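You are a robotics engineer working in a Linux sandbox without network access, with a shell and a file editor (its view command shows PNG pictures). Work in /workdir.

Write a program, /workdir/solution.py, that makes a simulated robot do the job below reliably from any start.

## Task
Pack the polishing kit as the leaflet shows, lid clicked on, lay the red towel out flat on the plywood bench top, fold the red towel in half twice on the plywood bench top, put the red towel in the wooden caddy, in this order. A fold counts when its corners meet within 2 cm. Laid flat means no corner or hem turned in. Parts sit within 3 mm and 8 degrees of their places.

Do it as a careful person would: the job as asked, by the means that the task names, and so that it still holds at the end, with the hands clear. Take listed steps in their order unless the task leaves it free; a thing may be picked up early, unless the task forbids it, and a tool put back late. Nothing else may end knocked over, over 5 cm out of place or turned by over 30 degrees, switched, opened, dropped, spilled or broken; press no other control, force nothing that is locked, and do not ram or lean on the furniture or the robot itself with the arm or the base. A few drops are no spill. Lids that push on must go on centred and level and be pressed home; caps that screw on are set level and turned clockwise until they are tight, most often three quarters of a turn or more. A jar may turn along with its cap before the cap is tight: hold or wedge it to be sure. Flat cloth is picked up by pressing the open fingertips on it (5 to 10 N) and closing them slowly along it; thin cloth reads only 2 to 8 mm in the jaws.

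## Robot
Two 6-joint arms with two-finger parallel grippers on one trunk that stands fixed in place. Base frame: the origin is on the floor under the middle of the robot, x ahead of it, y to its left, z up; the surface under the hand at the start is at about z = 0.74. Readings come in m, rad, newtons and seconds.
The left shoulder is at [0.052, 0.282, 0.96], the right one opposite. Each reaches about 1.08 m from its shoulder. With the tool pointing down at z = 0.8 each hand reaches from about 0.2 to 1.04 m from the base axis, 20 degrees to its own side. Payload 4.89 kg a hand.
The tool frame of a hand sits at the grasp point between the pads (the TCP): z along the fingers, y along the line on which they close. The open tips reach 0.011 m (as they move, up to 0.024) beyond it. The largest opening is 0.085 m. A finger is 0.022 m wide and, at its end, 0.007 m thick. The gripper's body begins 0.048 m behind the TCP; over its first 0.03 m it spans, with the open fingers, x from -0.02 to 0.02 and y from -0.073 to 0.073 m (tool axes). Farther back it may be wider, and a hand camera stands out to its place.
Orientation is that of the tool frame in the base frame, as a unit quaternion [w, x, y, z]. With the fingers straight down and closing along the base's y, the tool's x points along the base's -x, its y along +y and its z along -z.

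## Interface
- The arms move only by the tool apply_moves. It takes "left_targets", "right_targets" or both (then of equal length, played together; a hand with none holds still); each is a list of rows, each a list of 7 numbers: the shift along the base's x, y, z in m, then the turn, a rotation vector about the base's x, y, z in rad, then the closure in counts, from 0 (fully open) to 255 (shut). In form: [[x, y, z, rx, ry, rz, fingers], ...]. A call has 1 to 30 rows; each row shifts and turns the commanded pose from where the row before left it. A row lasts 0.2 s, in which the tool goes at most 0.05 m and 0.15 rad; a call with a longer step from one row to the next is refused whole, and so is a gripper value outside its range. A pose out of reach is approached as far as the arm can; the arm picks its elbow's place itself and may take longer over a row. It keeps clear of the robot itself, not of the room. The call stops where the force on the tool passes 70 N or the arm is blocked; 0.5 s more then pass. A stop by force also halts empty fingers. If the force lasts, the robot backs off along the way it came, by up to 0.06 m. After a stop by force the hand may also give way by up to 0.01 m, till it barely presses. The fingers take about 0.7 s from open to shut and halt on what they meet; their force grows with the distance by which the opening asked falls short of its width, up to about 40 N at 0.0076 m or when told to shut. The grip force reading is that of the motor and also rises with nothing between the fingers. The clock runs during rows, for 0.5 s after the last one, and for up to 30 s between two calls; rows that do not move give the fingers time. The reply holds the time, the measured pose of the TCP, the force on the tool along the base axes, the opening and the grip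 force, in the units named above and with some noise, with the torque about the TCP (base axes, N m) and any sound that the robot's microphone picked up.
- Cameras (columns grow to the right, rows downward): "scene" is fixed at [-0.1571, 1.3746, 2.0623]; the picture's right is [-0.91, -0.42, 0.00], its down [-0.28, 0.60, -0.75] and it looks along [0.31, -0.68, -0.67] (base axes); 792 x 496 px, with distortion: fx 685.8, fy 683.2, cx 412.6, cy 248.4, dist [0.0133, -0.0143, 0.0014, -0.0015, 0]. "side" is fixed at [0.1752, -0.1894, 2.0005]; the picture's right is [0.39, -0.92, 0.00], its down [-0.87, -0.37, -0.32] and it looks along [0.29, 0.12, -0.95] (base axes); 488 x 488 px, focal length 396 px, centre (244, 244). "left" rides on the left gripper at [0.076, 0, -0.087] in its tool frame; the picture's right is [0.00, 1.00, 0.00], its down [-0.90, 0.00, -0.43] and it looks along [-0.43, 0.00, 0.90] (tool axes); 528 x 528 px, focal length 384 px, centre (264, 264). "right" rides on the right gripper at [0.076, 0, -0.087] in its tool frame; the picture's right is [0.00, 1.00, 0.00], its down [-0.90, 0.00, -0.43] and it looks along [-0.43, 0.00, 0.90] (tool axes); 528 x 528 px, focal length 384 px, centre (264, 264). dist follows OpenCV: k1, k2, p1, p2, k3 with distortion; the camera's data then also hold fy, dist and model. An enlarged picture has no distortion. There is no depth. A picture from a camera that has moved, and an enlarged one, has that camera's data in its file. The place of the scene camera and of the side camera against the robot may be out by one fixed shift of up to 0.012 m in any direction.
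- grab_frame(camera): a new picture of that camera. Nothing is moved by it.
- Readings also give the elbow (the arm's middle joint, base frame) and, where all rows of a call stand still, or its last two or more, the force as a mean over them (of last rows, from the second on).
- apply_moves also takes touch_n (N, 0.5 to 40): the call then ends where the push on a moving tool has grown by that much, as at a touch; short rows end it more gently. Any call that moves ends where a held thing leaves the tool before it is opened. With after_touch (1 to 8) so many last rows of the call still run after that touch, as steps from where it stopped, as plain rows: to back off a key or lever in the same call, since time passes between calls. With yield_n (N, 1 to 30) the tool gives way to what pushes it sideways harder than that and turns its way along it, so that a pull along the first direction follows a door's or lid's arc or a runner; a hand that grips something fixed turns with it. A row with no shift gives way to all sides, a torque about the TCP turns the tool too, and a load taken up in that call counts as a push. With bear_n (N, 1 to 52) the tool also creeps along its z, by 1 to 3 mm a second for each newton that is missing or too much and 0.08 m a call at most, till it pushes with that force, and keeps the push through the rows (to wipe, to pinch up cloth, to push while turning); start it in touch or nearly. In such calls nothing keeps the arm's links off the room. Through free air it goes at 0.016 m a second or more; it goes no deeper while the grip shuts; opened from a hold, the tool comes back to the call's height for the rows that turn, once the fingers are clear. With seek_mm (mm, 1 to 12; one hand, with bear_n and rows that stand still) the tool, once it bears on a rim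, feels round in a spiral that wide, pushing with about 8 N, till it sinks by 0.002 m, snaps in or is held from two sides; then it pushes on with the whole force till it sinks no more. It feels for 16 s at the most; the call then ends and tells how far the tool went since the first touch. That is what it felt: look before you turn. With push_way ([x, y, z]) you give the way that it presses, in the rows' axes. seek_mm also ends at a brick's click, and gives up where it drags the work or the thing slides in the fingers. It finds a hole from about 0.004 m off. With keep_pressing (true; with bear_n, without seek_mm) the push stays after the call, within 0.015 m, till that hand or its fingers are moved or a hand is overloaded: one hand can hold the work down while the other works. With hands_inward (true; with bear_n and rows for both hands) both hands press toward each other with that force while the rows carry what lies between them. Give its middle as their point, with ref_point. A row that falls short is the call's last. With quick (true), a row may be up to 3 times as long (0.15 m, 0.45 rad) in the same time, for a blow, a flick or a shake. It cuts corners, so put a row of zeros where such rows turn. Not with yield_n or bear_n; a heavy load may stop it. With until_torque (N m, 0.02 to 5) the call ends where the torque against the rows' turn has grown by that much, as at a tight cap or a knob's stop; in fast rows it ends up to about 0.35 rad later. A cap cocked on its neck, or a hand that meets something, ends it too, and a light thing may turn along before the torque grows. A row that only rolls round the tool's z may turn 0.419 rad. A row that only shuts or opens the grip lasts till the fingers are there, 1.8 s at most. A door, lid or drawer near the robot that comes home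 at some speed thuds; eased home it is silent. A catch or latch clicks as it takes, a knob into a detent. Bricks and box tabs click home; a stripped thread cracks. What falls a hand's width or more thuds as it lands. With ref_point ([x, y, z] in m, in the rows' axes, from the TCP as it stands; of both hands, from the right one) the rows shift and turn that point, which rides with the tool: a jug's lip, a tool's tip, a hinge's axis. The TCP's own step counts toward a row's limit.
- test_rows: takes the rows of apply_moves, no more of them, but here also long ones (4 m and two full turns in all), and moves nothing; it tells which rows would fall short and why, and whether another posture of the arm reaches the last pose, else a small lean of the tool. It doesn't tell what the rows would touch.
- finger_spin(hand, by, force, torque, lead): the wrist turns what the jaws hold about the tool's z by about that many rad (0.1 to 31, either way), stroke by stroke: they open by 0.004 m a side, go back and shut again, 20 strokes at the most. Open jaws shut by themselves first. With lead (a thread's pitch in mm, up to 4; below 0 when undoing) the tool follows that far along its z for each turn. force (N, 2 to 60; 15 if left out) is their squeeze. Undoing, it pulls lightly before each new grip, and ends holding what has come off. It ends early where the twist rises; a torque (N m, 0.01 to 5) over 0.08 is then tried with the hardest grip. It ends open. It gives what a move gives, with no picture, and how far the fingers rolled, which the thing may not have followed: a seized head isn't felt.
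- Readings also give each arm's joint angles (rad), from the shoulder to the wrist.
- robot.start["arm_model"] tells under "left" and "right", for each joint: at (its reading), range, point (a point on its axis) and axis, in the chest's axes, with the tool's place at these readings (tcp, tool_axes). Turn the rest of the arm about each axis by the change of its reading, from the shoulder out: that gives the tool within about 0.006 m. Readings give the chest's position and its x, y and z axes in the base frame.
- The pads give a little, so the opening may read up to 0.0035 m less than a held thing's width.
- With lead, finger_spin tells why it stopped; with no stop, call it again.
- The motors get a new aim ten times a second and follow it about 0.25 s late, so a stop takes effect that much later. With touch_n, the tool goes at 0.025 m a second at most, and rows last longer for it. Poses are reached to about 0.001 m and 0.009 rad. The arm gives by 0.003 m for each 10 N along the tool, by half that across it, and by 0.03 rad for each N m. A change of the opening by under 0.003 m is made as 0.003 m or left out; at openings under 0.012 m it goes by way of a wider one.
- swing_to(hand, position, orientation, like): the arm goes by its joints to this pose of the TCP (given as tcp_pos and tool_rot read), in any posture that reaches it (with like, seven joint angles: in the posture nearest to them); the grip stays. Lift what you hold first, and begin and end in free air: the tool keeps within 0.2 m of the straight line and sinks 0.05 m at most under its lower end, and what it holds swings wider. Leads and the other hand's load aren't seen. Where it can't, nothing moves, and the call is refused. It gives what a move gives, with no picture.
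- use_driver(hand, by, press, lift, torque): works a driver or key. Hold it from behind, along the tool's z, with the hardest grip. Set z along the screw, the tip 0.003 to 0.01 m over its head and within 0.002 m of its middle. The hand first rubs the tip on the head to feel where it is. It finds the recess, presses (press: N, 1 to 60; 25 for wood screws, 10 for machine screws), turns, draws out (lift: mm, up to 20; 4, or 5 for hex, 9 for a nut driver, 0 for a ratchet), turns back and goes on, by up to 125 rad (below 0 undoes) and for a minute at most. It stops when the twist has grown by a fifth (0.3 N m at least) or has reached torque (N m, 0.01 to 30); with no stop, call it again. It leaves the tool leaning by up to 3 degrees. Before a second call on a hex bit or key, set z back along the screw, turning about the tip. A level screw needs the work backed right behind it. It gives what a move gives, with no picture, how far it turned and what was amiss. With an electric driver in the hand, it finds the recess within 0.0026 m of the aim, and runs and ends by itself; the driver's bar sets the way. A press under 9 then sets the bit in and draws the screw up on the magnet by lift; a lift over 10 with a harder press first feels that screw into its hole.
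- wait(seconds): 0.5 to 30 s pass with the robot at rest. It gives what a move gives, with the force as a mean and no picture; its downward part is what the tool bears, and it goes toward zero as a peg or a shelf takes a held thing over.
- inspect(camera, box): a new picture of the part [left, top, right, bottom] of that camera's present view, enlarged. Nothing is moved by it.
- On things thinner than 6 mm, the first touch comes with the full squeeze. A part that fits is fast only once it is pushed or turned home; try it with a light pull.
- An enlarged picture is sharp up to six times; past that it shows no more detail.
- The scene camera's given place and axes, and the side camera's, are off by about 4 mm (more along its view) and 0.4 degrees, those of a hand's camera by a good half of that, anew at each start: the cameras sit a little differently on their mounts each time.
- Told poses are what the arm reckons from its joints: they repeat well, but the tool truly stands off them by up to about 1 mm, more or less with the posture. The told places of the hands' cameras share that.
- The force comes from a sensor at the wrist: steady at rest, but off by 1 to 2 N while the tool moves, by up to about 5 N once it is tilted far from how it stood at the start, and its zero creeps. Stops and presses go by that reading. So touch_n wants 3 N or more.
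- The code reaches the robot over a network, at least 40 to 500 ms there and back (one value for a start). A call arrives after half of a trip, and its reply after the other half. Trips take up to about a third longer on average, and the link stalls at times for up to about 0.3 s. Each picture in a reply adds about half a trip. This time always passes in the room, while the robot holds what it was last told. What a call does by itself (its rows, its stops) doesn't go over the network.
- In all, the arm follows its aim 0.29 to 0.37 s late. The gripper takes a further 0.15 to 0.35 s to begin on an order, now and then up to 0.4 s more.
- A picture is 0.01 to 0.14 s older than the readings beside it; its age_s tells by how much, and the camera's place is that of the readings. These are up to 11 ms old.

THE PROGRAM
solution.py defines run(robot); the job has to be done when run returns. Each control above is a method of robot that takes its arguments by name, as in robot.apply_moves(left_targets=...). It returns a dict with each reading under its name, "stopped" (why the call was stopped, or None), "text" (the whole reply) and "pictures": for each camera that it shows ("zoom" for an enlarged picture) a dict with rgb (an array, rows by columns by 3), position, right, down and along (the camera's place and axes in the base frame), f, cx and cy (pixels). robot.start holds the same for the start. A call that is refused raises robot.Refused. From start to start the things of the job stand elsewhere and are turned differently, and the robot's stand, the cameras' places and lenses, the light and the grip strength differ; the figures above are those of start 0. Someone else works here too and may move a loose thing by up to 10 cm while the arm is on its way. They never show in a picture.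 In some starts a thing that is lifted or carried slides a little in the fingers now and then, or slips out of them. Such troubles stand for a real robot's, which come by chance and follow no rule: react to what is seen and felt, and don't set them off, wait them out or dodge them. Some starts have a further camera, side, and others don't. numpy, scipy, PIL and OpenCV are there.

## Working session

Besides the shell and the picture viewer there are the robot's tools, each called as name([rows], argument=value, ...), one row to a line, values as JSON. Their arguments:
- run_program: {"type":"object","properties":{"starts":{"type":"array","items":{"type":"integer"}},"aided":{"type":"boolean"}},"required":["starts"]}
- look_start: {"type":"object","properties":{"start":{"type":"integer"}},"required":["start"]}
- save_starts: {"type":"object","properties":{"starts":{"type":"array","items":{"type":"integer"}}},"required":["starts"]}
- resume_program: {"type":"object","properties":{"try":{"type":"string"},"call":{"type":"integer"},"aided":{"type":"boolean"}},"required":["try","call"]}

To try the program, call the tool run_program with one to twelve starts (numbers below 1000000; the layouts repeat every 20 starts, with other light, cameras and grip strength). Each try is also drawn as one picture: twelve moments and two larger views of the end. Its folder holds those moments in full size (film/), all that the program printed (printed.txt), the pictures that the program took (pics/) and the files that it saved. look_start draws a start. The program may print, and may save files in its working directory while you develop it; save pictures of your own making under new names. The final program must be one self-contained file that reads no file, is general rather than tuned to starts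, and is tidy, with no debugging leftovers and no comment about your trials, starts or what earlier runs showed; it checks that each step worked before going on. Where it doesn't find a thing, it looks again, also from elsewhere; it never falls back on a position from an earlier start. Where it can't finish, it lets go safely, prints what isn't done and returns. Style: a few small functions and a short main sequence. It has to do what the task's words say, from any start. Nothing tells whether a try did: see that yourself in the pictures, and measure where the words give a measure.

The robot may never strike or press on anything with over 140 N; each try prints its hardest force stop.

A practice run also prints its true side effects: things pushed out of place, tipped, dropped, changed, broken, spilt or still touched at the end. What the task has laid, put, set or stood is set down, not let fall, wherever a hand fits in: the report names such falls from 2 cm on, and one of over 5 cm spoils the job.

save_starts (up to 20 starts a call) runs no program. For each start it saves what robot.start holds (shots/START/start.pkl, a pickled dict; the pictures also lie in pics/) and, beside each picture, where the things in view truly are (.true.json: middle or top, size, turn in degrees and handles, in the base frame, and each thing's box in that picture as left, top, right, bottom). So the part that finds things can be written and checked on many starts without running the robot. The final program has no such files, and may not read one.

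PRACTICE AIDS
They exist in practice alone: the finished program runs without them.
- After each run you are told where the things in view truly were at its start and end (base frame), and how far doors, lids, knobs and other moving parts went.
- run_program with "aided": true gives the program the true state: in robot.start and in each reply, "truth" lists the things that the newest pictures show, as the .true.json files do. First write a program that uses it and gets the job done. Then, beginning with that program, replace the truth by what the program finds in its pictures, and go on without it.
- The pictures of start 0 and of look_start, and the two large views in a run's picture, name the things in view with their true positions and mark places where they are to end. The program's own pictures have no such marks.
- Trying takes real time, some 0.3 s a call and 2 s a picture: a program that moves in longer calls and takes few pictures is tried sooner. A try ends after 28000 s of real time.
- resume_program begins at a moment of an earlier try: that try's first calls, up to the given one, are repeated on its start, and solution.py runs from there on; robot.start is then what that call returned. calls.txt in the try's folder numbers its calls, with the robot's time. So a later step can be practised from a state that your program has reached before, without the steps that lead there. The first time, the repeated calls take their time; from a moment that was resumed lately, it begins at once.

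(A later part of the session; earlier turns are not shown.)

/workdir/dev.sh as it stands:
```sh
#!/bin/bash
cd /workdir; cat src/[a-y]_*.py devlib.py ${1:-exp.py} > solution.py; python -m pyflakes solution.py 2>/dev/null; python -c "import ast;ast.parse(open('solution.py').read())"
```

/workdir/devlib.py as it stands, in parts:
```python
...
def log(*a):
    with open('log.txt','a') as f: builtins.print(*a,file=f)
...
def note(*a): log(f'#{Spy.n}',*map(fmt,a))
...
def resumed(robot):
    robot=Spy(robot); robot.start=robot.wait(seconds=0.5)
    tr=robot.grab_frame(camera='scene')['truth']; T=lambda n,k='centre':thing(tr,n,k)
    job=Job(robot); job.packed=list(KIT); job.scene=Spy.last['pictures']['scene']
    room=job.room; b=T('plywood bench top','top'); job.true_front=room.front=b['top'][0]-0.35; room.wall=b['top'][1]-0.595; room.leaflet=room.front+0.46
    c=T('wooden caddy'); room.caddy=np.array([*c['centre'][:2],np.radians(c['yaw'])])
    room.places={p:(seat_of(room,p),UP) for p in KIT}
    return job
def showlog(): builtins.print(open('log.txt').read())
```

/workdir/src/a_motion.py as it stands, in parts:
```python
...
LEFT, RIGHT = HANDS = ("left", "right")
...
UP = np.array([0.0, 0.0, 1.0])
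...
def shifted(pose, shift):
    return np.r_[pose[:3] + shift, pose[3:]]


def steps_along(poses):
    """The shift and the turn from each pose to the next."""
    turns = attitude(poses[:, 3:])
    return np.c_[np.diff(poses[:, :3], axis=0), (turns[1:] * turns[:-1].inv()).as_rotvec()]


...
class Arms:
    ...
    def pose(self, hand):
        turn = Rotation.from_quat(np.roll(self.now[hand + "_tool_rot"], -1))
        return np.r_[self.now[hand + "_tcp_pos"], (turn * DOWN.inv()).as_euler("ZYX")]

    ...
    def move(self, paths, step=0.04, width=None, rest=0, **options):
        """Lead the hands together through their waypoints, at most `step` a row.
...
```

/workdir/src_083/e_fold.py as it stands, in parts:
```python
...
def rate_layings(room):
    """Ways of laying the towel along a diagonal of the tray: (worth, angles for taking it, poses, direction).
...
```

```bash
cd /workdir; cp -r src src_086; cat src/e_fold.py; tail -75 runs/086_start72/calls.txt | cut -c1-220
```

```text
# ---------------------------------------------------------------- folding

OVERHANG = 0.021                            # much more, and the hem hangs down
GAP = 0.004                                 # between the bench's edge and the finger under the hem
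FALL = 0.0205                               # how far beyond the fingertips a hem lands
CREEP = 0.004                               # carrying draws the upper half this far back from the corners
TILTS = (1.0, 0.9, 0.8, 0.7, 0.6, 0.5)
CLOSING = (0.065, 0.04, 0.012, 0.0)         # openings by which the jaws shut on a hem


def corners_of(outline):
    """The corners of a four-sided outline that lies about square to the bench: [near, far][right, left]."""
    middle, *halves = box_of(outline)
    ahead, aside = sorted(halves, key=lambda half: -abs(unit(half)[0]))
    axes = np.array([ahead * np.sign(ahead[0]), aside * np.sign(aside[1])])
    local = (outline - middle) @ np.linalg.inv(axes)

    def hems(along, out):
        chosen = [(sign * out > 0.6) & (abs(along) < 0.8) for sign in (-1, 1)]
        return [np.polyfit(along[points], out[points], 1) for points in chosen]

    return middle + np.array([[np.linalg.solve([[1, -end[0]], [-side[0], 1]], [end[1], side[1]])
                               for side in hems(*local.T)] for end in hems(*local.T[::-1])]) @ axes


def tilted(point, yaw, lean, tilt, width=0.0):
    """The pose with the fingertips about this point and the hand then tipped to point forward."""
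    turn = Rotation.from_rotvec([0, -tilt, 0]) * Rotation.from_euler("ZY", (yaw, lean))
    return posed(point, (0, 0, tip_reach(width)), turn.as_euler("ZYX"))


def see_folded(job, folds):
    """The corners of the towel, which must lie as the neat rectangle that so many folds give."""
    size = TOWEL / np.array([(1, 1), (1, 2), (2, 2)][folds])
    outline = see_towel(job, RIGHT, job.room.home() - 0.02 * AHEAD, size[0] + 0.06)
    tw('FOLDS %d' % folds, outline)  #D
    sides = 2 * np.linalg.norm(box_of(outline)[1:], axis=1)
    if np.abs(sides - size).max() > 0.025 or area_of(outline) < 0.88 * sides.prod():
        raise Trouble("the towel does not lie neatly")
    return corners_of(outline)


def shove(job, spot, goal, turn):
    """Slide and turn the towel under the open fingertips of the right hand."""
    drag(job, {RIGHT: [posed(at(xy, 0.004), (0, 0, tip_reach(OPEN)), (yaw, 0, 0))
                       for xy, yaw in [(spot, -turn / 2), (goal, turn / 2)]]}, OPEN, 8)


def slide_out(job, corners):
    """Slide the towel until its near side stands out over the bench's edge; give its corners.

    That side droops, so its place is reckoned from the far one. The cloth is always drawn, never pushed.
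    """
    for _ in range(4):
        goal = np.array([job.room.front - OVERHANG + 0.003 * job.room.setbacks + TOWEL, job.room.home()[1]])
        near, far = corners
        if (np.abs(far.mean(axis=0) - goal) < (0.003, 0.015)).all() and np.ptp(far[:, 0]) < 0.006:
            return corners
        side = unit(far[1] - far[0])
        inward = far[:, 0].mean() > goal[0]
        back = TOWEL - 0.065 if inward else 0.06
        shove(job, far.mean(axis=0) + back * across(side), goal - (back + 0.002 * inward) * AHEAD, np.arcsin(side[0]))
        outline = see_towel(job, RIGHT, goal - TOWEL / 2 * AHEAD, TOWEL + 0.03)
        corners = corners_of(outline)
        tw('slid', outline); note('overhang', job.room.front + TOWEL - corners[1, :, 0], 'true', (job.true_front - np.sort(true_corners()[:, 0])).clip(-0.1))  #D
    raise Trouble("the towel does not slide to the bench's edge")


def scoop(room, y, out, angles, tilt):
    """Poses that bring one finger under the hem that stands so far out at this y, raise it and shut the jaws on it.

    The stations are the lower fingertip's distance from the bench's edge, its height, the opening and the tilt.
    """
    corner = 0.011 * abs(np.sin(angles[1]))                 # by which a leaning fingertip reaches farther
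    low, high = max(0.016 - OPEN * np.sin(tilt), -0.04), 0.004 + corner * np.cos(tilt)
    clear = GAP + 0.0015 * (1 + room.setbacks) + corner * np.sin(tilt)
    stations = [(0, 0.07, OPEN, 0), (out + 0.012, 0.03, OPEN, tilt), (out + 0.012, low, OPEN, tilt),
                (clear, low, OPEN, tilt), (clear, high, OPEN, tilt), *[(GAP, high, width, tilt) for width in CLOSING]]
    return [tilted(at((room.front - back + width / 2 * np.cos(tip), y), height + width / 2 * np.sin(tip)),
                   *angles, tip, width) for back, height, width, tip in stations]


def take_hem(job, paths, layers):
    """From over the hem, scoop it up and grip it by its faces; the bench's edge is sighted from close by first."""
    arms, shift = job.arms, (find_front(job.look(), job.room.front) - job.room.front, 0, 0)
    note('front', np.array([job.room.front - job.true_front, job.room.front + shift[0] - job.true_front]))  #D

    def stage(first, last):
        return {hand: [shifted(pose, shift) for pose in poses[first:last]] for hand, poses in paths.items()}

    shut = (arms.move(stage(1, 4), step=0.015, rest=1)
            and arms.move(stage(4, -1), step=0.005, width=(OPEN, *CLOSING[:-1]), touch_n=15)
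            and any(arms.move(stage(-1, None), step=0.004, width=0.0) for _ in range(3)))
    rel('shut', job)  #D
    if not (shut and all(0.5 * layers * LAYER < arms.width(hand) < layers * LAYER + 0.0025 for hand in paths)):
        arms.jaws(list(paths), OPEN, rows=3)
        arms.move({hand: [shifted(arms.pose(hand), (-0.03, 0, 0)), *poses[1::-1]] for hand, poses in paths.items()},
                  step=0.012)
        raise Trouble("the hem does not lie flat between the fingers")


def arc(start, goal, angles, tilt, back):
    """Poses that carry the hem, which is held at the start, over to the goal; the hand tips from `tilt` to `back`."""
    top = np.linalg.norm(goal - start) / 2 - 0.025
    return [tilted(at(start + share * (goal - start), 0.014 + height * top), *angles, tip) for share, height, tip in
            [(0.02, 0.1, tilt), (0.4, 0.92, 0.2), (0.5, 1, 0), (0.6, 0.92, 0), (0.82, 0.42, back), (0.92, 0.18, back),
             (0.96, 0.1, back), (1, 0, back)]]


def sight_corners(job, corners, ahead):
    """For each hand, the towel's near (-1) or far (1) corner as its camera shows it, or else as it is expected."""
    cell, half, free, seen = 0.0005, 24, 36, {}
    rows, columns = np.indices((2 * half + 1,) * 2) - half
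    for hand, corner in zip((RIGHT, LEFT), corners):
        view, cloth = job.look(hand), (ahead * rows < 0) & (SIDE[hand] * columns < 0)
        chart = view.chart(view.shares["towel"], corner - (half + free) * cell, (2 * (half + free) + 1,) * 2, cell,
                           0.0035 * ahead)
        weights = np.float32(cloth / cloth.sum() - 3 * ~cloth / (~cloth).sum())
        score, where = peak(cv2.matchTemplate(chart, weights, cv2.TM_CCORR))
        note("corner" if ahead > 0 else "near", float(score), (where - free) * cell)  #D
        seen[hand] = corner + (where - free) * cell * (score > 0.6)
    return seen


def plan_fold(job, corners):
    """For each hand, the poses that take up its near corner and those that lay it on the far one."""
    room, (near, far) = job.room, corners
    apart = near[1, 1] - near[0, 1] - 0.04
    starts = {hand: np.array([room.front - GAP, near[:, 1].mean() + SIDE[hand] * apart / 2]) for hand in HANDS}
    goals = {hand: far.mean(axis=0) + SIDE[hand] * apart / 2 * unit(far[1] - far[0]) - FALL * AHEAD for hand in HANDS}
    wide = apart > 0.2
    for back, tilt, leans in product((-0.3, 0), TILTS, [(0, 0), (0.3, 0)] if wide else [(-0.3, -0.3), (-0.1, -0.5)]):
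        angles = {hand: (-SIDE[hand] * np.pi / 2, lean) for hand, lean in zip(HANDS, leans)}
        taking = {hand: scoop(room, starts[hand][1], OVERHANG, angles[hand], tilt) for hand in HANDS}
        laying = {hand: arc(starts[hand], goals[hand], angles[hand], tilt, back) for hand in HANDS}
        if (min(room.clearance(hand, pose, 0.02) for hand in HANDS for pose in laying[hand]) > 0
                and job.arms.reaches({hand: taking[hand] + laying[hand] for hand in HANDS})):
            note('fold', back, tilt, leans)  #D
            return taking, laying
    raise Trouble("the towel lies out of reach")


def fold(job, folds):
    """Carry the near side of the towel, which has so many folds as yet, over onto the far one."""
    arms, corners = job.arms, slide_out(job, see_folded(job, folds))
    taking, laying = plan_fold(job, corners)
    arms.park(RIGHT)
    mark(job)  #D
    arms.travel({hand: poses[0] for hand, poses in taking.items()}, 0.1, width=OPEN, rest=2)
    near = sight_corners(job, corners[0], -1)
    take_hem(job, taking, 2 ** folds)
    arms.lead({hand: poses[:-2] for hand, poses in laying.items()}, step=0.012, rest=2)
    far = sight_corners(job, corners[1], 1)
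    note("true", *(true_corners()[job.ref[1][2:], :2] - corners[1]))  #D
    free = [LEFT] if folds else HANDS       # on the right, the first fold leaves no corners
    aside = np.mean([far[hand][1] - near[hand][1] - (laying[hand][-1] - laying[hand][0])[1] for hand in free])
    shifts = {hand: np.array([far[hand][0] - expected[0], aside]) + CREEP * folds
              for hand, expected in zip((RIGHT, LEFT), corners[1])}
    arms.lead({hand: [shifted(pose, np.r_[shifts[hand], 0]) for pose in poses[-2:]] for hand, poses in laying.items()},
              step=0.012, rest=1)
    rel('down', job)  #D
    sweep_off(job, HANDS, AHEAD)
    arms.move({hand: [shifted(arms.pose(hand), [0, 0.06 * SIDE[hand], 0.05])] for hand in HANDS})
    arms.park(*HANDS)


def turn_towel(job, folds, angle):
    """Turn the folded towel on the bench."""
    shove(job, see_folded(job, folds).mean(axis=(0, 1)), job.room.home(), angle)


def sweep_off(job, hands, way):
    """Let go of a hem, moving on so that it falls forward."""
    arms = job.arms
    arms.jaws(hands, 0.014, rows=2)
    arms.move({hand: [shifted(arms.pose(hand), np.r_[0.013 * way, 0.013])] for hand in hands}, step=0.006, width=0.04)
    arms.move({hand: [shifted(arms.pose(hand), np.r_[0.01 * way, 0.04])] for hand in hands}, step=0.01)


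# ---------------------------------------------------------------- stowing

PEAK = 0.028                                # how far the four corners stand out over the bench's edge
SLING = 0.2                                 # how far the folded towel hangs below the fingertips


def slide_corners_out(job):
    """Slide the folded towel, which lies with its four corners toward the robot, out to the edge; give their y."""
    middle = job.room.home()
    for _ in range(5):
        outline = see_towel(job, RIGHT, middle, 0.27)
        goal = np.array([job.room.front - PEAK + 0.003 * job.room.setbacks, job.room.home()[1]])
        near, _, _, far = sorted(corners_of(outline).reshape(4, 2), key=lambda corner: corner[0])
        way, middle = unit(far - near), goal + DIAGONAL / 4 * AHEAD
        tw('FOLDS 2', outline); note("diamond", near - goal, way)  #D
        if (np.abs(near - goal) < (0.003, 0.015)).all() and abs(way[1]) < 0.08:
            return near[1]
        shove(job, near + 0.1 * way, goal + 0.1 * AHEAD, -bearing(way))
    raise Trouble("the towel does not slide to the bench's edge")


def rate_layings(room):
    """Ways of laying the towel along a diagonal of the tray: (worth, angles for taking it, poses, direction).

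    A tipped hand buckles the hanging towel, so it tips late if there is room for that.
    """
    stations = [(-0.135, SLING + 0.04), (-0.125, SLING + 0.003), (-0.105, SLING - 0.008), (-0.105, SLING - 0.04),
                (-0.02, 0.09), (0.078, 0.014)]
    tilts = (0.3, 0.15, 0, -0.15, -0.3)
    for quarter, sense, lean, early, late in product(range(-4, 5), (-1, 1), LEANS[::2], tilts, tilts):
        yaw = room.caddy[2] + (quarter + 0.5) * np.pi / 2
        way = sense * across(heading(yaw))
        if abs(yaw) < 2.2 and abs(late - early) < 0.4:
            turns = (Rotation.from_rotvec(np.outer([early] * 5 + [late], np.r_[across(way), 0]))
                     * Rotation.from_euler("ZY", (yaw, lean))).as_euler("ZYX")
            poses = [posed(at(from_caddy(room.caddy, TRAY) + ahead * way, TRAY_FLOOR + height), (0, 0, tip_reach(0.0)),
                           turn) for (ahead, height), turn in zip(stations, turns)]
            past_parts = way @ across(heading(room.caddy[2])) < 0
            worth = (min(0.012, *(room.clearance(RIGHT, pose, 0.03) for pose in poses)) - 0.004 * past_parts
                     - 0.015 * abs(lean) - 0.06 * abs(early) - 0.015 * abs(late - 0.3) - 0.001 * abs(yaw))
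            yield worth, (sense * np.pi / 2, lean), poses, way


def plan_laying(job):
    """The best way of laying the towel in the tray that the arm can follow."""
    for worth, angles, poses, way in sorted(rate_layings(job.room), key=lambda option: -option[0])[:40]:
        if job.arms.reaches({RIGHT: [shifted(poses[0], 0.06 * UP), *poses]}):
            note('stow', float(worth), way, poses[-1][3:])  #D
            return angles, poses, way
    raise Trouble("the caddy's tray is out of reach")


def stow(job):
    """Take the folded towel by its four corners and lay it in the caddy's tray."""
    arms, room = job.arms, job.room
    y = slide_corners_out(job)
    spot = np.array([room.front - GAP, y])
    mark(job)  #D
    survey(job)
    angles, laying, way = plan_laying(job)
    scoops = {tilt: {RIGHT: scoop(room, y, PEAK, angles, tilt)} for tilt in TILTS}
    tilt = next((tilt for tilt in TILTS if arms.reaches(scoops[tilt])), TILTS[-1])
    arms.travel({RIGHT: scoops[tilt][RIGHT][0]}, 0.1, width=OPEN)
    take_hem(job, scoops[tilt], 4)
    arms.lead({RIGHT: [tilted(at(spot + ahead * AHEAD, height), *angles, tip) for ahead, height, tip in
                       [(0.005, 0.025, tilt), (0.11, 0.095, 0), (0.2, 0.17, 0), (0.21, SLING + 0.1, 0)]]},
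              step=0.015)
    rel('hang %.1f' % tilt, job)  #D
    arms.lead({RIGHT: [shifted(laying[0], 0.06 * UP), laying[0]]}, step=0.02, rest=4)
    snap(job)  #D
    arms.lead({RIGHT: laying[1:]}, step=0.012)
    sweep_off(job, [RIGHT], way)


def check_tray(job):
    """Make sure that the towel lies folded within the tray."""
    outline = outline_in(look_down(job, RIGHT, from_caddy(job.room.caddy, TRAY), 0.26), 0.008)
    tw('TRAY', outline); note(to_caddy(job.room.caddy, true_corners()[:, :2].mean(axis=0)))  #D
    if outline is None or np.abs(to_caddy(job.room.caddy, outline) - TRAY).max() > 0.12:
        raise Trouble("the towel does not lie within the tray")
    if abs(area_of(outline) / TOWEL ** 2 - 0.26) > 0.03:
        raise Trouble("the towel has not stayed folded")
277 607.7 s grab_frame
278 611.7 s apply_moves
279 612.0 s grab_frame
280 614.7 s test_rows
281 614.9 s test_rows
282 618.9 s apply_moves
283 619.1 s grab_frame
284 625.0 s apply_moves
285 629.5 s apply_moves
286 630.8 s apply_moves
287 637.7 s apply_moves
288 639.3 s apply_moves
289 649.8 s apply_moves
290 652.5 s apply_moves
291 656.9 s apply_moves
292 661.0 s apply_moves
293 661.2 s grab_frame
294 664.4 s apply_moves
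295 665.8 s apply_moves
296 667.9 s apply_moves
297 671.9 s apply_moves
298 673.3 s apply_moves
299 676.2 s apply_moves
300 676.4 s grab_frame
301 679.6 s apply_moves
302 681.0 s apply_moves
303 683.0 s apply_moves
304 684.3 s apply_moves
305 685.8 s apply_moves
306 688.6 s apply_moves
307 688.8 s grab_frame
308 692.9 s apply_moves
309 693.2 s grab_frame
310 695.9 s test_rows
311 696.1 s test_rows
312 700.3 s apply_moves
313 700.5 s grab_frame
314 706.3 s apply_moves
315 711.6 s apply_moves
316 713.5 s apply_moves
317 715.7 s apply_moves
318 721.8 s apply_moves
319 726.2 s apply_moves
320 730.2 s apply_moves
321 730.5 s grab_frame
322 733.3 s apply_moves
323 733.6 s grab_frame
324 737.1 s apply_moves
325 738.6 s apply_moves
326 740.6 s apply_moves
327 742.1 s apply_moves
328 743.5 s apply_moves
329 746.4 s apply_moves
330 746.6 s grab_frame
331 749.8 s apply_moves
332 751.2 s apply_moves
333 753.3 s apply_moves
334 754.3 s apply_moves
335 755.8 s apply_moves
336 758.6 s apply_moves
337 758.8 s grab_frame
338 762.9 s apply_moves
339 763.2 s grab_frame
340 765.9 s test_rows
341 766.1 s test_rows
342 770.6 s apply_moves
343 770.9 s grab_frame
344 776.6 s apply_moves
345 781.0 s apply_moves
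346 782.9 s apply_moves
347 789.8 s apply_moves
348 791.2 s apply_moves
349 801.2 s apply_moves
350 803.9 s apply_moves
351 808.3 s apply_moves
```

View /workdir/runs/086_start72/film.png

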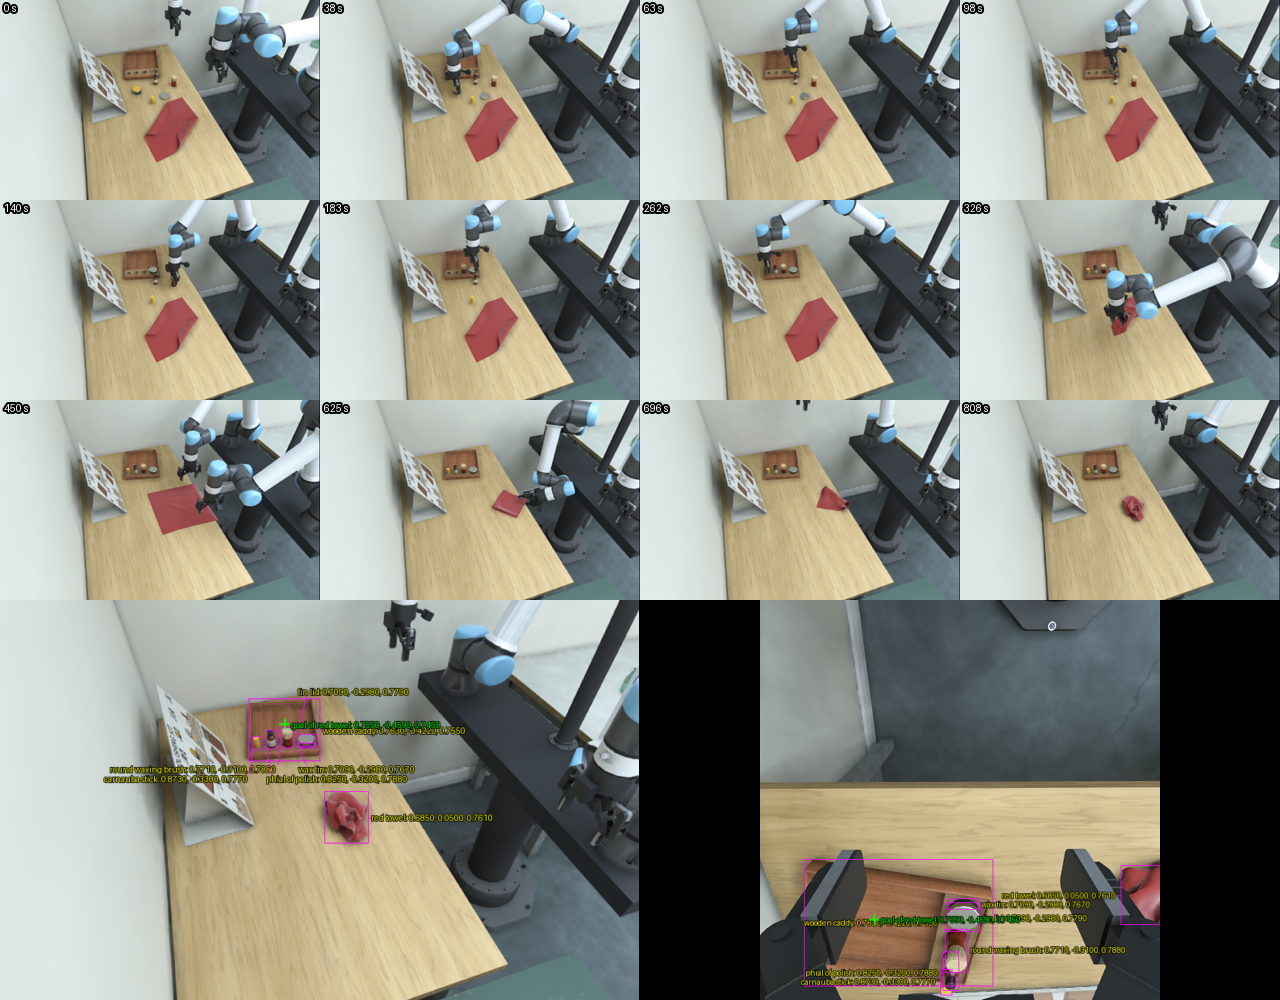

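```bash
cd /workdir && cat exp.py; cat > exp_r.py <<'E'
def begin(job): pass
def run(robot):
    job=resumed(robot); arms=job.arms; room=job.room
    note('pose',arms.pose(RIGHT),np.array(arms.now['right_joint angles']))
    for k,(worth, angles, poses, way) in enumerate(sorted(rate_layings(job.room), key=lambda option: -option[0])[:8]):
        P=np.array([arms.pose(RIGHT),shifted(poses[0], 0.06 * UP), *poses])
        st=steps_along(P); t=job.robot.test_rows(right_targets=np.c_[st,np.zeros(len(st))].tolist())['text']
        note(k,float(worth),angles,way,poses[0],poses[-1],t[:400])
    worth, angles, laying, way=sorted(rate_layings(job.room), key=lambda option: -option[0])[0]
    arms.move({RIGHT: [shifted(laying[0], 0.06 * UP), laying[0]]}, step=0.02, rest=4)
    log(arms.now['text'])
    showlog()
E
./dev.sh exp_r.py
```

```text
def begin(job):
    tr=job.robot.start.get('truth'); b=thing(tr,'plywood bench top','top') if tr else None
    job.true_front=b['top'][0]-0.35 if b else 0
main=run
def run(robot):
    import re
    main(Spy(robot))
    L=open('log.txt').read().split('\n')
    builtins.print('spreads',sum('spread' in l for l in L),'slides',sum(' slid open' in l for l in L),'gaps',*[re.search(r'(FOLDS \d|TRAY)',l).group()[-1]+':'+re.search(r'GAP (\d+)',l).group(1) for l in L if re.search('(FOLDS [12]|TRAY).*GAP',l)])
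```

resume_program(try="086_start72", call=287, aided=true)

```text
start 72: the program ran to its end; ended at 653 s after 12 calls; force stops 0; side effects: shop towel is still touched; picture: runs/087_start72/film.png
truly, at the start (base frame, m): wooden caddy middle [0.763, -0.422, 0.755], turned -11.0 degrees; wax tin middle [0.854, -0.156, 0.755], turned 84.0 degrees; round waxing brush middle [0.613, -0.146, 0.776], turned -63.0 degrees; phial of polish middle [0.722, -0.199, 0.776], turned -74.0 degrees; carnauba stick middle [0.787, -0.038, 0.765], turned 78.0 degrees; tin lid middle [0.703, -0.065, 0.745], turned -180.0 degrees; red towel middle [0.733, 0.164, 0.744], its own corners [[0.695, 0.132, 0.742], [0.604, -0.027, 0.741], [0.731, 0.206, 0.742], [0.874, 0.347, 0.741]], 68% lying open; plywood bench top top [0.84, -0.035, 0.74], turned -90.0 degrees; wooden caddy top [0.756, -0.458, 0.745], turned -11.0 degrees
truly, at the end (base frame, m): wooden caddy middle [0.763, -0.422, 0.755], turned -11.0 degrees; wax tin middle [0.709, -0.298, 0.767], turned 84.0 degrees; round waxing brush middle [0.771, -0.31, 0.788], turned -63.0 degrees; phial of polish middle [0.825, -0.32, 0.788], turned -79.0 degrees; carnauba stick middle [0.873, -0.33, 0.777], turned 79.0 degrees; tin lid middle [0.709, -0.298, 0.779], turned -179.0 degrees; red towel middle [0.867, -0.371, 0.894], its own corners [[0.869, -0.386, 1.007], [0.868, -0.386, 1.002], [0.867, -0.386, 1.0], [0.871, -0.388, 1.007]], 10% lying open; plywood bench top top [0.84, -0.035, 0.74], turned -90.0 degrees; wooden caddy top [0.755, -0.459, 0.745], turned -11.0 degrees; leaflet middle [1.06, -0.202, 0.873], turned -86.0 degrees
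s in reach
#4 1 -0.003 (-1.5707963267948966, -0.4) [-0.83 -0.56] [ 0.86 -0.38  1.01 -0.98 -0.4   0.  ] [ 0.68 -0.5   0.78 -1.04 -0.4   0.16] every row is in reach
#5 2 -0.003 (-1.5707963267948966, -0.4) [-0.83 -0.56] [ 0.86 -0.38  1.01 -0.98 -0.4   0.  ] [ 0.69 -0.49  0.78 -0.98 -0.4   0.  ] every row is in reach
#6 3 -0.004 (1.5707963267948966, 0.19999999999999984) [-0.83 -0.56] [ 0.87 -0.38  1.01  2.16  0.2   0.  ] [ 0.69 -0.5   0.78  2.19  0.2   0.15] right hand would fall short: row 1, 2, 3, 4, 5, 6, 7 (row 1: joint 6 at its end (1 is at the shoulder); short by 0.239 m and 1.344 rad; another posture of the arm reaches the last pose)
#7 4 -0.004 (1.5707963267948966, 0.3999999999999998) [-0.83 -0.56] [ 0.86 -0.38  1.01  2.16  0.4   0.  ] [ 0.68 -0.5   0.78  2.1   0.4  -0.16] right hand would fall short: row 1, 2, 3, 4, 5, 6, 7 (row 1: joint 6 at its end (1 is at the shoulder); short by 0.238 m and 1.344 rad; another posture of the arm reaches the last pose)
#8 5 -0.005 (-1.5707963267948966, 0.19999999999999984) [ 0.56 -0.83] [ 0.68 -0.34  1.01  0.59  0.2   0.  ] [ 0.8  -0.51  0.78  0.53  0.19 -0.31] every row is in reach
#9 6 -0.005 (1.5707963267948966, 0.3999999999999998) [-0.83 -0.56] [ 0.86 -0.38  1.01  2.16  0.4   0.  ] [ 0.69 -0.49  0.78  2.16  0.4   0.  ] right hand would fall short: row 1, 2, 3, 4, 5, 6, 7 (row 1: joint 6 at its end (1 is at the shoulder); short by 0.238 m and 1.344 rad; another posture of the arm reaches the last pose)
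#10 7 -0.005 (-1.5707963267948966, -0.20000000000000007) [-0.83 -0.56] [ 0.87 -0.38  1.01 -0.98 -0.2   0.  ] [ 0.69 -0.49  0.78 -0.92 -0.19 -0.31] every row is in reach
time: 652.6
left_tcp_pos: [0.3594, 0.4595, 1.0504]
left_tool_rot: [-0.002, -0.001, 1.0, 0.001]
left_force: [-0.7, 0.3, 0.1]
left_mean force: [-0.58, 0.27, 0.07]
left_torque: [-0.06, -0.11, -0.01]
left_grip_width: 0.0852
left_grip_force: 0.1
left_joint angles: [-0.588, -0.543, 0.0, 2.194, 1.649, 1.574, -0.586]
left_elbow: [-0.1189, 0.2921, 1.3238]
right_tcp_pos: [0.8645, -0.3805, 1.0075]
right_tool_rot: [0.087, 0.468, 0.878, -0.045]
right_force: [0.2, 0.6, 0.6]
right_mean force: [0.41, 0.42, 0.82]
right_torque: [-0.08, 0.05, -0.11]
right_grip_width: 0.004
right_grip_force: 41.9
right_joint angles: [-0.072, 0.724, 0.0, 0.963, 1.81, 1.724, 0.899]
right_elbow: [0.341, -0.433, 1.2781]
right joints allow a turn about the tool's z of: [2.094, -3.84]
chest position: [-0.0001, -0.0001, 0.9599]
chest axes: [[1.0, 0.0, 0.0], [0.0, 1.0, 0.0], [0.0, 0.0, 1.0]]
```

```bash
cd /workdir && head -4 runs/087_start72/log.txt | cut -c1-400; ls runs/086_start72/pics | tail -30 | tr '\n' ' '
```

```text
#2 pose [ 0.69  0.05  1.   -1.57 -0.41 -0.01] [0.57 0.99 0.   0.44 1.19 1.9  2.18]
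#3 0 -0.003 (-1.5707963267948966, -0.20000000000000007) [-0.83 -0.56] [ 0.87 -0.38  1.01 -0.98 -0.2   0.  ] [ 0.69 -0.5   0.78 -0.95 -0.2  -0.15] every row is in reach
#4 1 -0.003 (-1.5707963267948966, -0.4) [-0.83 -0.56] [ 0.86 -0.38  1.01 -0.98 -0.4   0.  ] [ 0.68 -0.5   0.78 -1.04 -0.4   0.16] every row is in reach
#5 2 -0.003 (-1.5707963267948966, -0.4) [-0.83 -0.56] [ 0.86 -0.38  1.01 -0.98 -0.4   0.  ] [ 0.69 -0.49  0.78 -0.98 -0.4   0.  ] every row is in reach
317_right.json 317_right.png 324_right.json 324_right.png 326_right.json 326_right.png 330_right.json 330_right.png 342_right.json 342_right.png 349_right.json 349_right.png 356_right.json 356_right.png 358_right.json 358_right.png 363_right.json 363_right.png 371_right.json 371_right.png 374_right.json 374_right.png 381_right.json 381_right.png 388_right.json 388_right.png 390_right.json 390_right.png 394_right.json 394_right.png 
```

```bash
cd /workdir && cat src/d_towel.py
```

```text
# ---------------------------------------------------------------- seeing the towel

TOWEL = 0.326
DIAGONAL = TOWEL * np.sqrt(2)
LAYER = 0.0012                              # what one layer of cloth reads in the jaws
PINCH, INSET = 0.052, 0.042                 # a corner is gathered over this width, this far from its tip


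def outline_in(view, height=0.002):
    """The outline of the towel as this picture shows it, in points a millimetre apart, or None."""
    cell, corner = 0.001, np.array([0.2, -0.8])
    mask = np.uint8(view.chart(view.shares["towel"], corner, (1000, 1500), cell, height) > 0.5)
    contours = [contour for contour in cv2.findContours(mask, cv2.RETR_EXTERNAL, cv2.CHAIN_APPROX_NONE)[0]
                if cv2.contourArea(contour) > 5000]
    return corner + cell * max(contours, key=cv2.contourArea)[:, 0, ::-1] if contours else None


def area_of(outline):
    return cv2.contourArea(np.float32(outline))


def box_of(outline):
    """The smallest rectangle round the outline: its middle and its half sides, the longer one first."""
    corners = cv2.boxPoints(cv2.minAreaRect(np.float32(outline))).astype(float)
    return corners.mean(axis=0), *sorted(np.diff(corners[:3], axis=0) / 2, key=np.linalg.norm, reverse=True)


def find_front(view, guess):
    """The x of the bench's near edge, from the stretches of it that neither towel nor fingers hide."""
    cell, corner, size = 0.0005, np.array([guess - 0.03, view.place[1] - 0.3]), (120, 1200)
    shown = in_sight(view, at((guess - 0.005, corner[1])) + np.outer(range(size[1]), (0, cell, 0)))
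    shown &= view.chart(view.shares["towel"], corner, size, cell).max(axis=0) < 0.3
    if shown.sum() < 40:
        return guess
    warmth = np.median(view.chart(view.tint[..., 1] + view.tint[..., 2], corner, size, cell)[:, shown], axis=1)
    return corner[0] + cell * ndimage.gaussian_filter1d(np.exp(warmth), 2, order=1).argmax()


def look_down(job, hand, xy, span):
    """Bring this hand's camera over the point, high enough to take in a span; the other hand stands back."""
    offset = LENS + max(0.35, 1.45 * span) * np.array([-0.22, 0, 0.975])
    options = [(posed(at(xy), offset, (yaw, lean, 0)), 0.03 * abs(lean - 0.2) + 0.002 * abs(yaw))
               for yaw, lean in product((-0.5, 0, 0.5), LEANS)]
    job.arms.park(OTHER[hand])
    job.arms.travel({hand: job.room.best_pose(hand, options, OPEN)[0]}, 0.15, width=OPEN, rest=2)
    return job.look(hand)


def see_towel(job, hand, near, span):
    """The whole outline of the towel, which is first looked for near this point.

    The bench's edge is noted from the same picture, so that the camera's errors cancel between the two.
    """
    for y in (0.2, -0.1, 0.4, 0.1, 0.2):
        view = look_down(job, hand, near, span)
        outline = outline_in(view)
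        if outline is not None and in_sight(view, np.c_[outline, [BENCH] * len(outline)]).all():
            job.room.front = find_front(view, job.room.front)
            return outline
        near, span = (job.room.front + 0.2, y) if outline is None else box_of(outline)[0], min(1.25 * span, 0.6)
    raise Trouble("cannot see the whole towel")


@dataclass
class Tip:
    """A point of the outline, the way from it into the cloth, and the angle of the outline there."""
    point: np.ndarray
    inward: np.ndarray
    angle: float

    @classmethod
    def at(cls, outline, index):
        rays = np.roll(outline, -index, axis=0) - outline[index]
        beyond = np.flatnonzero(np.linalg.norm(rays, axis=1) > 0.045)
        first, second = unit(rays[beyond[0]]), unit(rays[beyond[-1]])
        return cls(outline[index], unit(first + second + 1e-9), np.arccos(np.clip(first @ second, -1, 1)))

    def inset(self, depth):
        return self.point + depth * self.inward


def tips_of(outline):
    """The ends of the outline's longest chord, and the points farthest to either side of it."""
    hull = cv2.convexHull(np.float32(outline), returnPoints=False)[:, 0]
    spans = np.linalg.norm(outline[hull, None] - outline[hull], axis=2)
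    ends = hull[list(np.unravel_index(spans.argmax(), spans.shape))]
    aside = outline @ across(outline[ends[1]] - outline[ends[0]])
    return [[Tip.at(outline, index) for index in pair] for pair in (ends, (aside.argmin(), aside.argmax()))]


# ---------------------------------------------------------------- handling the towel

def share_out(points):
    """Which hand takes which of two points."""
    return dict(zip(HANDS, sorted(points, key=lambda point: -point[1] - 0.3 * point[0])))


def tip_pose(point, angles):
    """The pose that has the lower edge of the shut fingertips at this point."""
    return posed(point + 0.011 * abs(np.sin(angles[1])) * UP, (0, 0, tip_reach(0.0)), angles)


def gap_between(left, right):
    """The room between the two hands and wrists at these poses."""
    first, second = [np.r_[hand_balls(pose, PINCH), arm_balls(hand, pose)[1]]
                     for hand, pose in [(LEFT, left), (RIGHT, right)]]
    return (np.linalg.norm(first[:, None, :3] - second[:, :3], axis=2) - first[:, None, 3] - second[:, 3]).min()


def rate_routes(room, routes, turns=(-np.pi, 0, np.pi)):
    """Ways (worth, poses by hand) of following routes of (fingertip point, yaw), with the hands turned and leaning."""
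    options = []
    for hand, route in routes.items():
        plans = [[tip_pose(point, (yaw + turn, lean, 0)) for point, yaw in route]
                 for turn, lean in product(turns, LEANS)]
        rated = [(min(0.02, *(room.clearance(hand, pose, 0.03) for pose in poses)) - 0.015 * abs(poses[0][4])
                  - 0.002 * abs(poses[0][3]), poses) for poses in plans if max(abs(pose[3]) for pose in poses) < 2.2]
        options.append(sorted(rated, key=lambda option: -option[0])[:20])
    for choice in product(*options):
        ratings, paths = zip(*choice)
        yield sum(ratings) + min(0.05, *map(gap_between, *paths)) - 0.05, dict(zip(routes, paths))


def plan_routes(job, routes, **options):
    """The best poses for these routes that the arms can follow."""
    refused = []
    for worth, plan in sorted(rate_routes(job.room, routes, **options), key=lambda way: -way[0]):
        angles = np.array([poses[0][3:] for poses in plan.values()])
        if worth > -0.04 and all(np.abs(angles - other).max() > 0.15 for other in refused):
            if job.arms.reaches({hand: [shifted(poses[0], 0.12 * UP), *poses] for hand, poses in plan.items()}):
                if refused or worth < -0.005: note("plan", float(worth), len(refused))  #D
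                return plan
            refused.append(angles)
    raise Trouble("the towel lies out of reach")


def jaw_yaw(closing):
    """The yaw, within a quarter turn of zero, at which the jaws close along this direction."""
    return bearing(closing) % np.pi - np.pi / 2


def press_on(job, poses, width, force):
    """Set the fingertips on the cloth at these poses."""
    arms = job.arms
    arms.travel({hand: shifted(pose, 0.05 * UP) for hand, pose in poses.items()}, 0.12, width=width, rest=1)
    arms.lead({hand: [shifted(pose, 0.006 * UP)] for hand, pose in poses.items()}, step=0.02)
    arms.jaws(list(poses), width, rows=6, bear_n=force, push_way=[0, 0, -1])


def drag(job, plan, width, force):
    """Slide the cloth under the fingertips from the first poses of the plan to the second."""
    arms = job.arms
    press_on(job, {hand: poses[0] for hand, poses in plan.items()}, width, force)
    arms.move({hand: [np.r_[poses[1][:2], arms.pose(hand)[2], poses[1][3:]]] for hand, poses in plan.items()},
              step=0.009, bear_n=force, push_way=[0, 0, -1])
    for _ in range(2):
        if arms.raise_by(list(plan), 0.04, step=0.02):
            break


def pinch(job, poses):
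    """Gather the cloth between the fingertips at these poses; a hand that gets too little opens wider."""
    arms, empty, force = job.arms, list(poses), 7
    for wider in (0, 0.008, 0.016, 0.004):
        press_on(job, {hand: poses[hand] for hand in empty}, PINCH + wider, force)
        for _ in range(3):
            arms.asked.update({hand: min(OPEN, max(0.0, arms.width(hand))) for hand in empty})
            if arms.jaws(empty, 0.0, rows=9, bear_n=force, push_way=[0, 0, -1]):
                break
        note("pinch", np.array([arms.width(hand) for hand in HANDS]))  #D
        empty = [hand for hand in empty if arms.width(hand) < 1.2 * LAYER]
        if not empty:
            return
    raise Trouble("the towel does not come between the fingers")


def hoist(job, routes):
    """Pinch the towel where both routes begin, lead it along them and let go; tell whether both hands kept hold."""
    arms, plan = job.arms, plan_routes(job, routes)
    pinch(job, {hand: poses[0] for hand, poses in plan.items()})
    for stage in range(1, len(plan[LEFT])):
        for _ in range(2):
            if arms.move({hand: [poses[stage]] for hand, poses in plan.items()}, step=0.015):
                break
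        held = min(map(arms.width, HANDS)) > LAYER / 2
        if not held: note("lost", stage, np.array([arms.width(hand) for hand in HANDS]))  #D
        if not held and routes[LEFT][stage][0][2] < BENCH + 0.03:
            break
    arms.jaws(HANDS, 0.045, rows=4)
    arms.move({hand: [shifted(arms.pose(hand), height * UP) for height in (0.01, 0.02, 0.05)] for hand in HANDS},
              step=0.02)
    return held


def homeward(room, spots, length):
    """Where two opposite corners go, this far apart, for the towel to lie square at its folding place."""
    chord = spots[LEFT] - spots[RIGHT]
    reach = length / 2 * unit(np.copysign(1, chord))
    return {hand: room.home() + SIDE[hand] * reach for hand in HANDS}


def tent(job, ends):
    """Lift the towel by two opposite corners, so that the other two fall out, and set it down again."""
    spots = share_out([tip.inset(INSET) for tip in ends])
    goals = homeward(job.room, spots, np.linalg.norm(spots[LEFT] - spots[RIGHT]))
    first, last = [jaw_yaw(across(places[LEFT] - places[RIGHT])) for places in (spots, goals)]
    last += np.pi * round((first - last) / np.pi)
    stations = [(0, 0), (0, 0.025), (0.2, 0.015), (0.45, 0.015), (0.7, 0.015), (1, 0.015), (1, 0.14), (1, 0.005)]
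    return hoist(job, {hand: [(at(spots[hand] + share * (goals[hand] - spots[hand]), height),
                               first + share * (last - first)) for share, height in stations] for hand in HANDS})


def drape(job, tips):
    """Hang the towel from two neighbouring corners, so that every roll falls out, and draw it out on the bench."""
    spots = share_out([tip.inset(INSET) for tip in tips])
    chord, middle = spots[LEFT] - spots[RIGHT], (spots[LEFT] + spots[RIGHT]) / 2
    turn, routes = bearing(ASIDE) - bearing(chord), {}
    sense = np.sign(across(chord) @ (tips[0].inward + tips[1].inward))
    for hand, spot in spots.items():
        yaw = jaw_yaw(across(min(tips, key=lambda tip: np.linalg.norm(tip.point - spot)).inward))
        side = job.room.home() + SIDE[hand] * np.linalg.norm(chord) / 2 * ASIDE
        routes[hand] = [(at(spot + sense * ahead * unit(across(chord)), height), yaw)
                        for ahead, height in [(0, 0), (0, 0.025), (0.1, 0.2)]]
        routes[hand] += [(at(side + sense * ahead * AHEAD, height), yaw + 0.7 * turn) for ahead, height in
                         [(-0.19, 0.35), (-0.19, 0.305), (-0.13, 0.275), (-0.06, 0.22), (0.11, 0.04), (0.16, 0.01)]]
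    return hoist(job, routes)


def smooth(job, tips, force):
    """Draw two opposite corners apart under the fingertips."""
    spots = share_out([tip.inset(0.03) for tip in tips])
    goals = homeward(job.room, spots, DIAGONAL - 0.06)
    routes = {hand: [(at(spots[hand]), 0), (at(goals[hand]), 0)] for hand in HANDS}
    drag(job, plan_routes(job, routes, turns=np.arange(-1.6, 1.7, 0.4)), 0.0, force)


def oddness(tips):
    """How unlike the two ends of a free hem these tips are."""
    length = np.linalg.norm(tips[0].point - tips[1].point)
    return sum(abs(tip.angle - np.pi / 2) for tip in tips) + 10 * abs(length - TOWEL)


def spread(job):
    """Open the towel out and smooth it until it lies as a full square."""
    middle, lifted, strokes = (job.room.front + 0.21, 0.2), False, 0
    for _ in range(18):
        outline = see_towel(job, LEFT, middle, DIAGONAL)
        (ends, sides), middle = tips_of(outline), box_of(outline)[0]
        covered = area_of(outline) / TOWEL ** 2
        sharp = max(tip.angle for tip in sides) < 1.85
        stretched = np.linalg.norm(ends[1].point - ends[0].point) > DIAGONAL - 0.025
        tw('spread', outline)  #D
        if sharp and covered > max(0.96 - 0.004 * strokes, 0.915):
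            return
        if strokes % 6 == 3 and covered < 0.9 and not lifted:
            lifted = drape(job, min(product(ends, sides), key=oddness))
        elif stretched and not (sharp or lifted):
            lifted = tent(job, ends)
        else:
            smooth(job, sides if sharp or lifted else ends, 4 if strokes < 3 else 8)
            lifted, strokes = False, strokes + 1
    raise Trouble("the towel does not lie flat")
```

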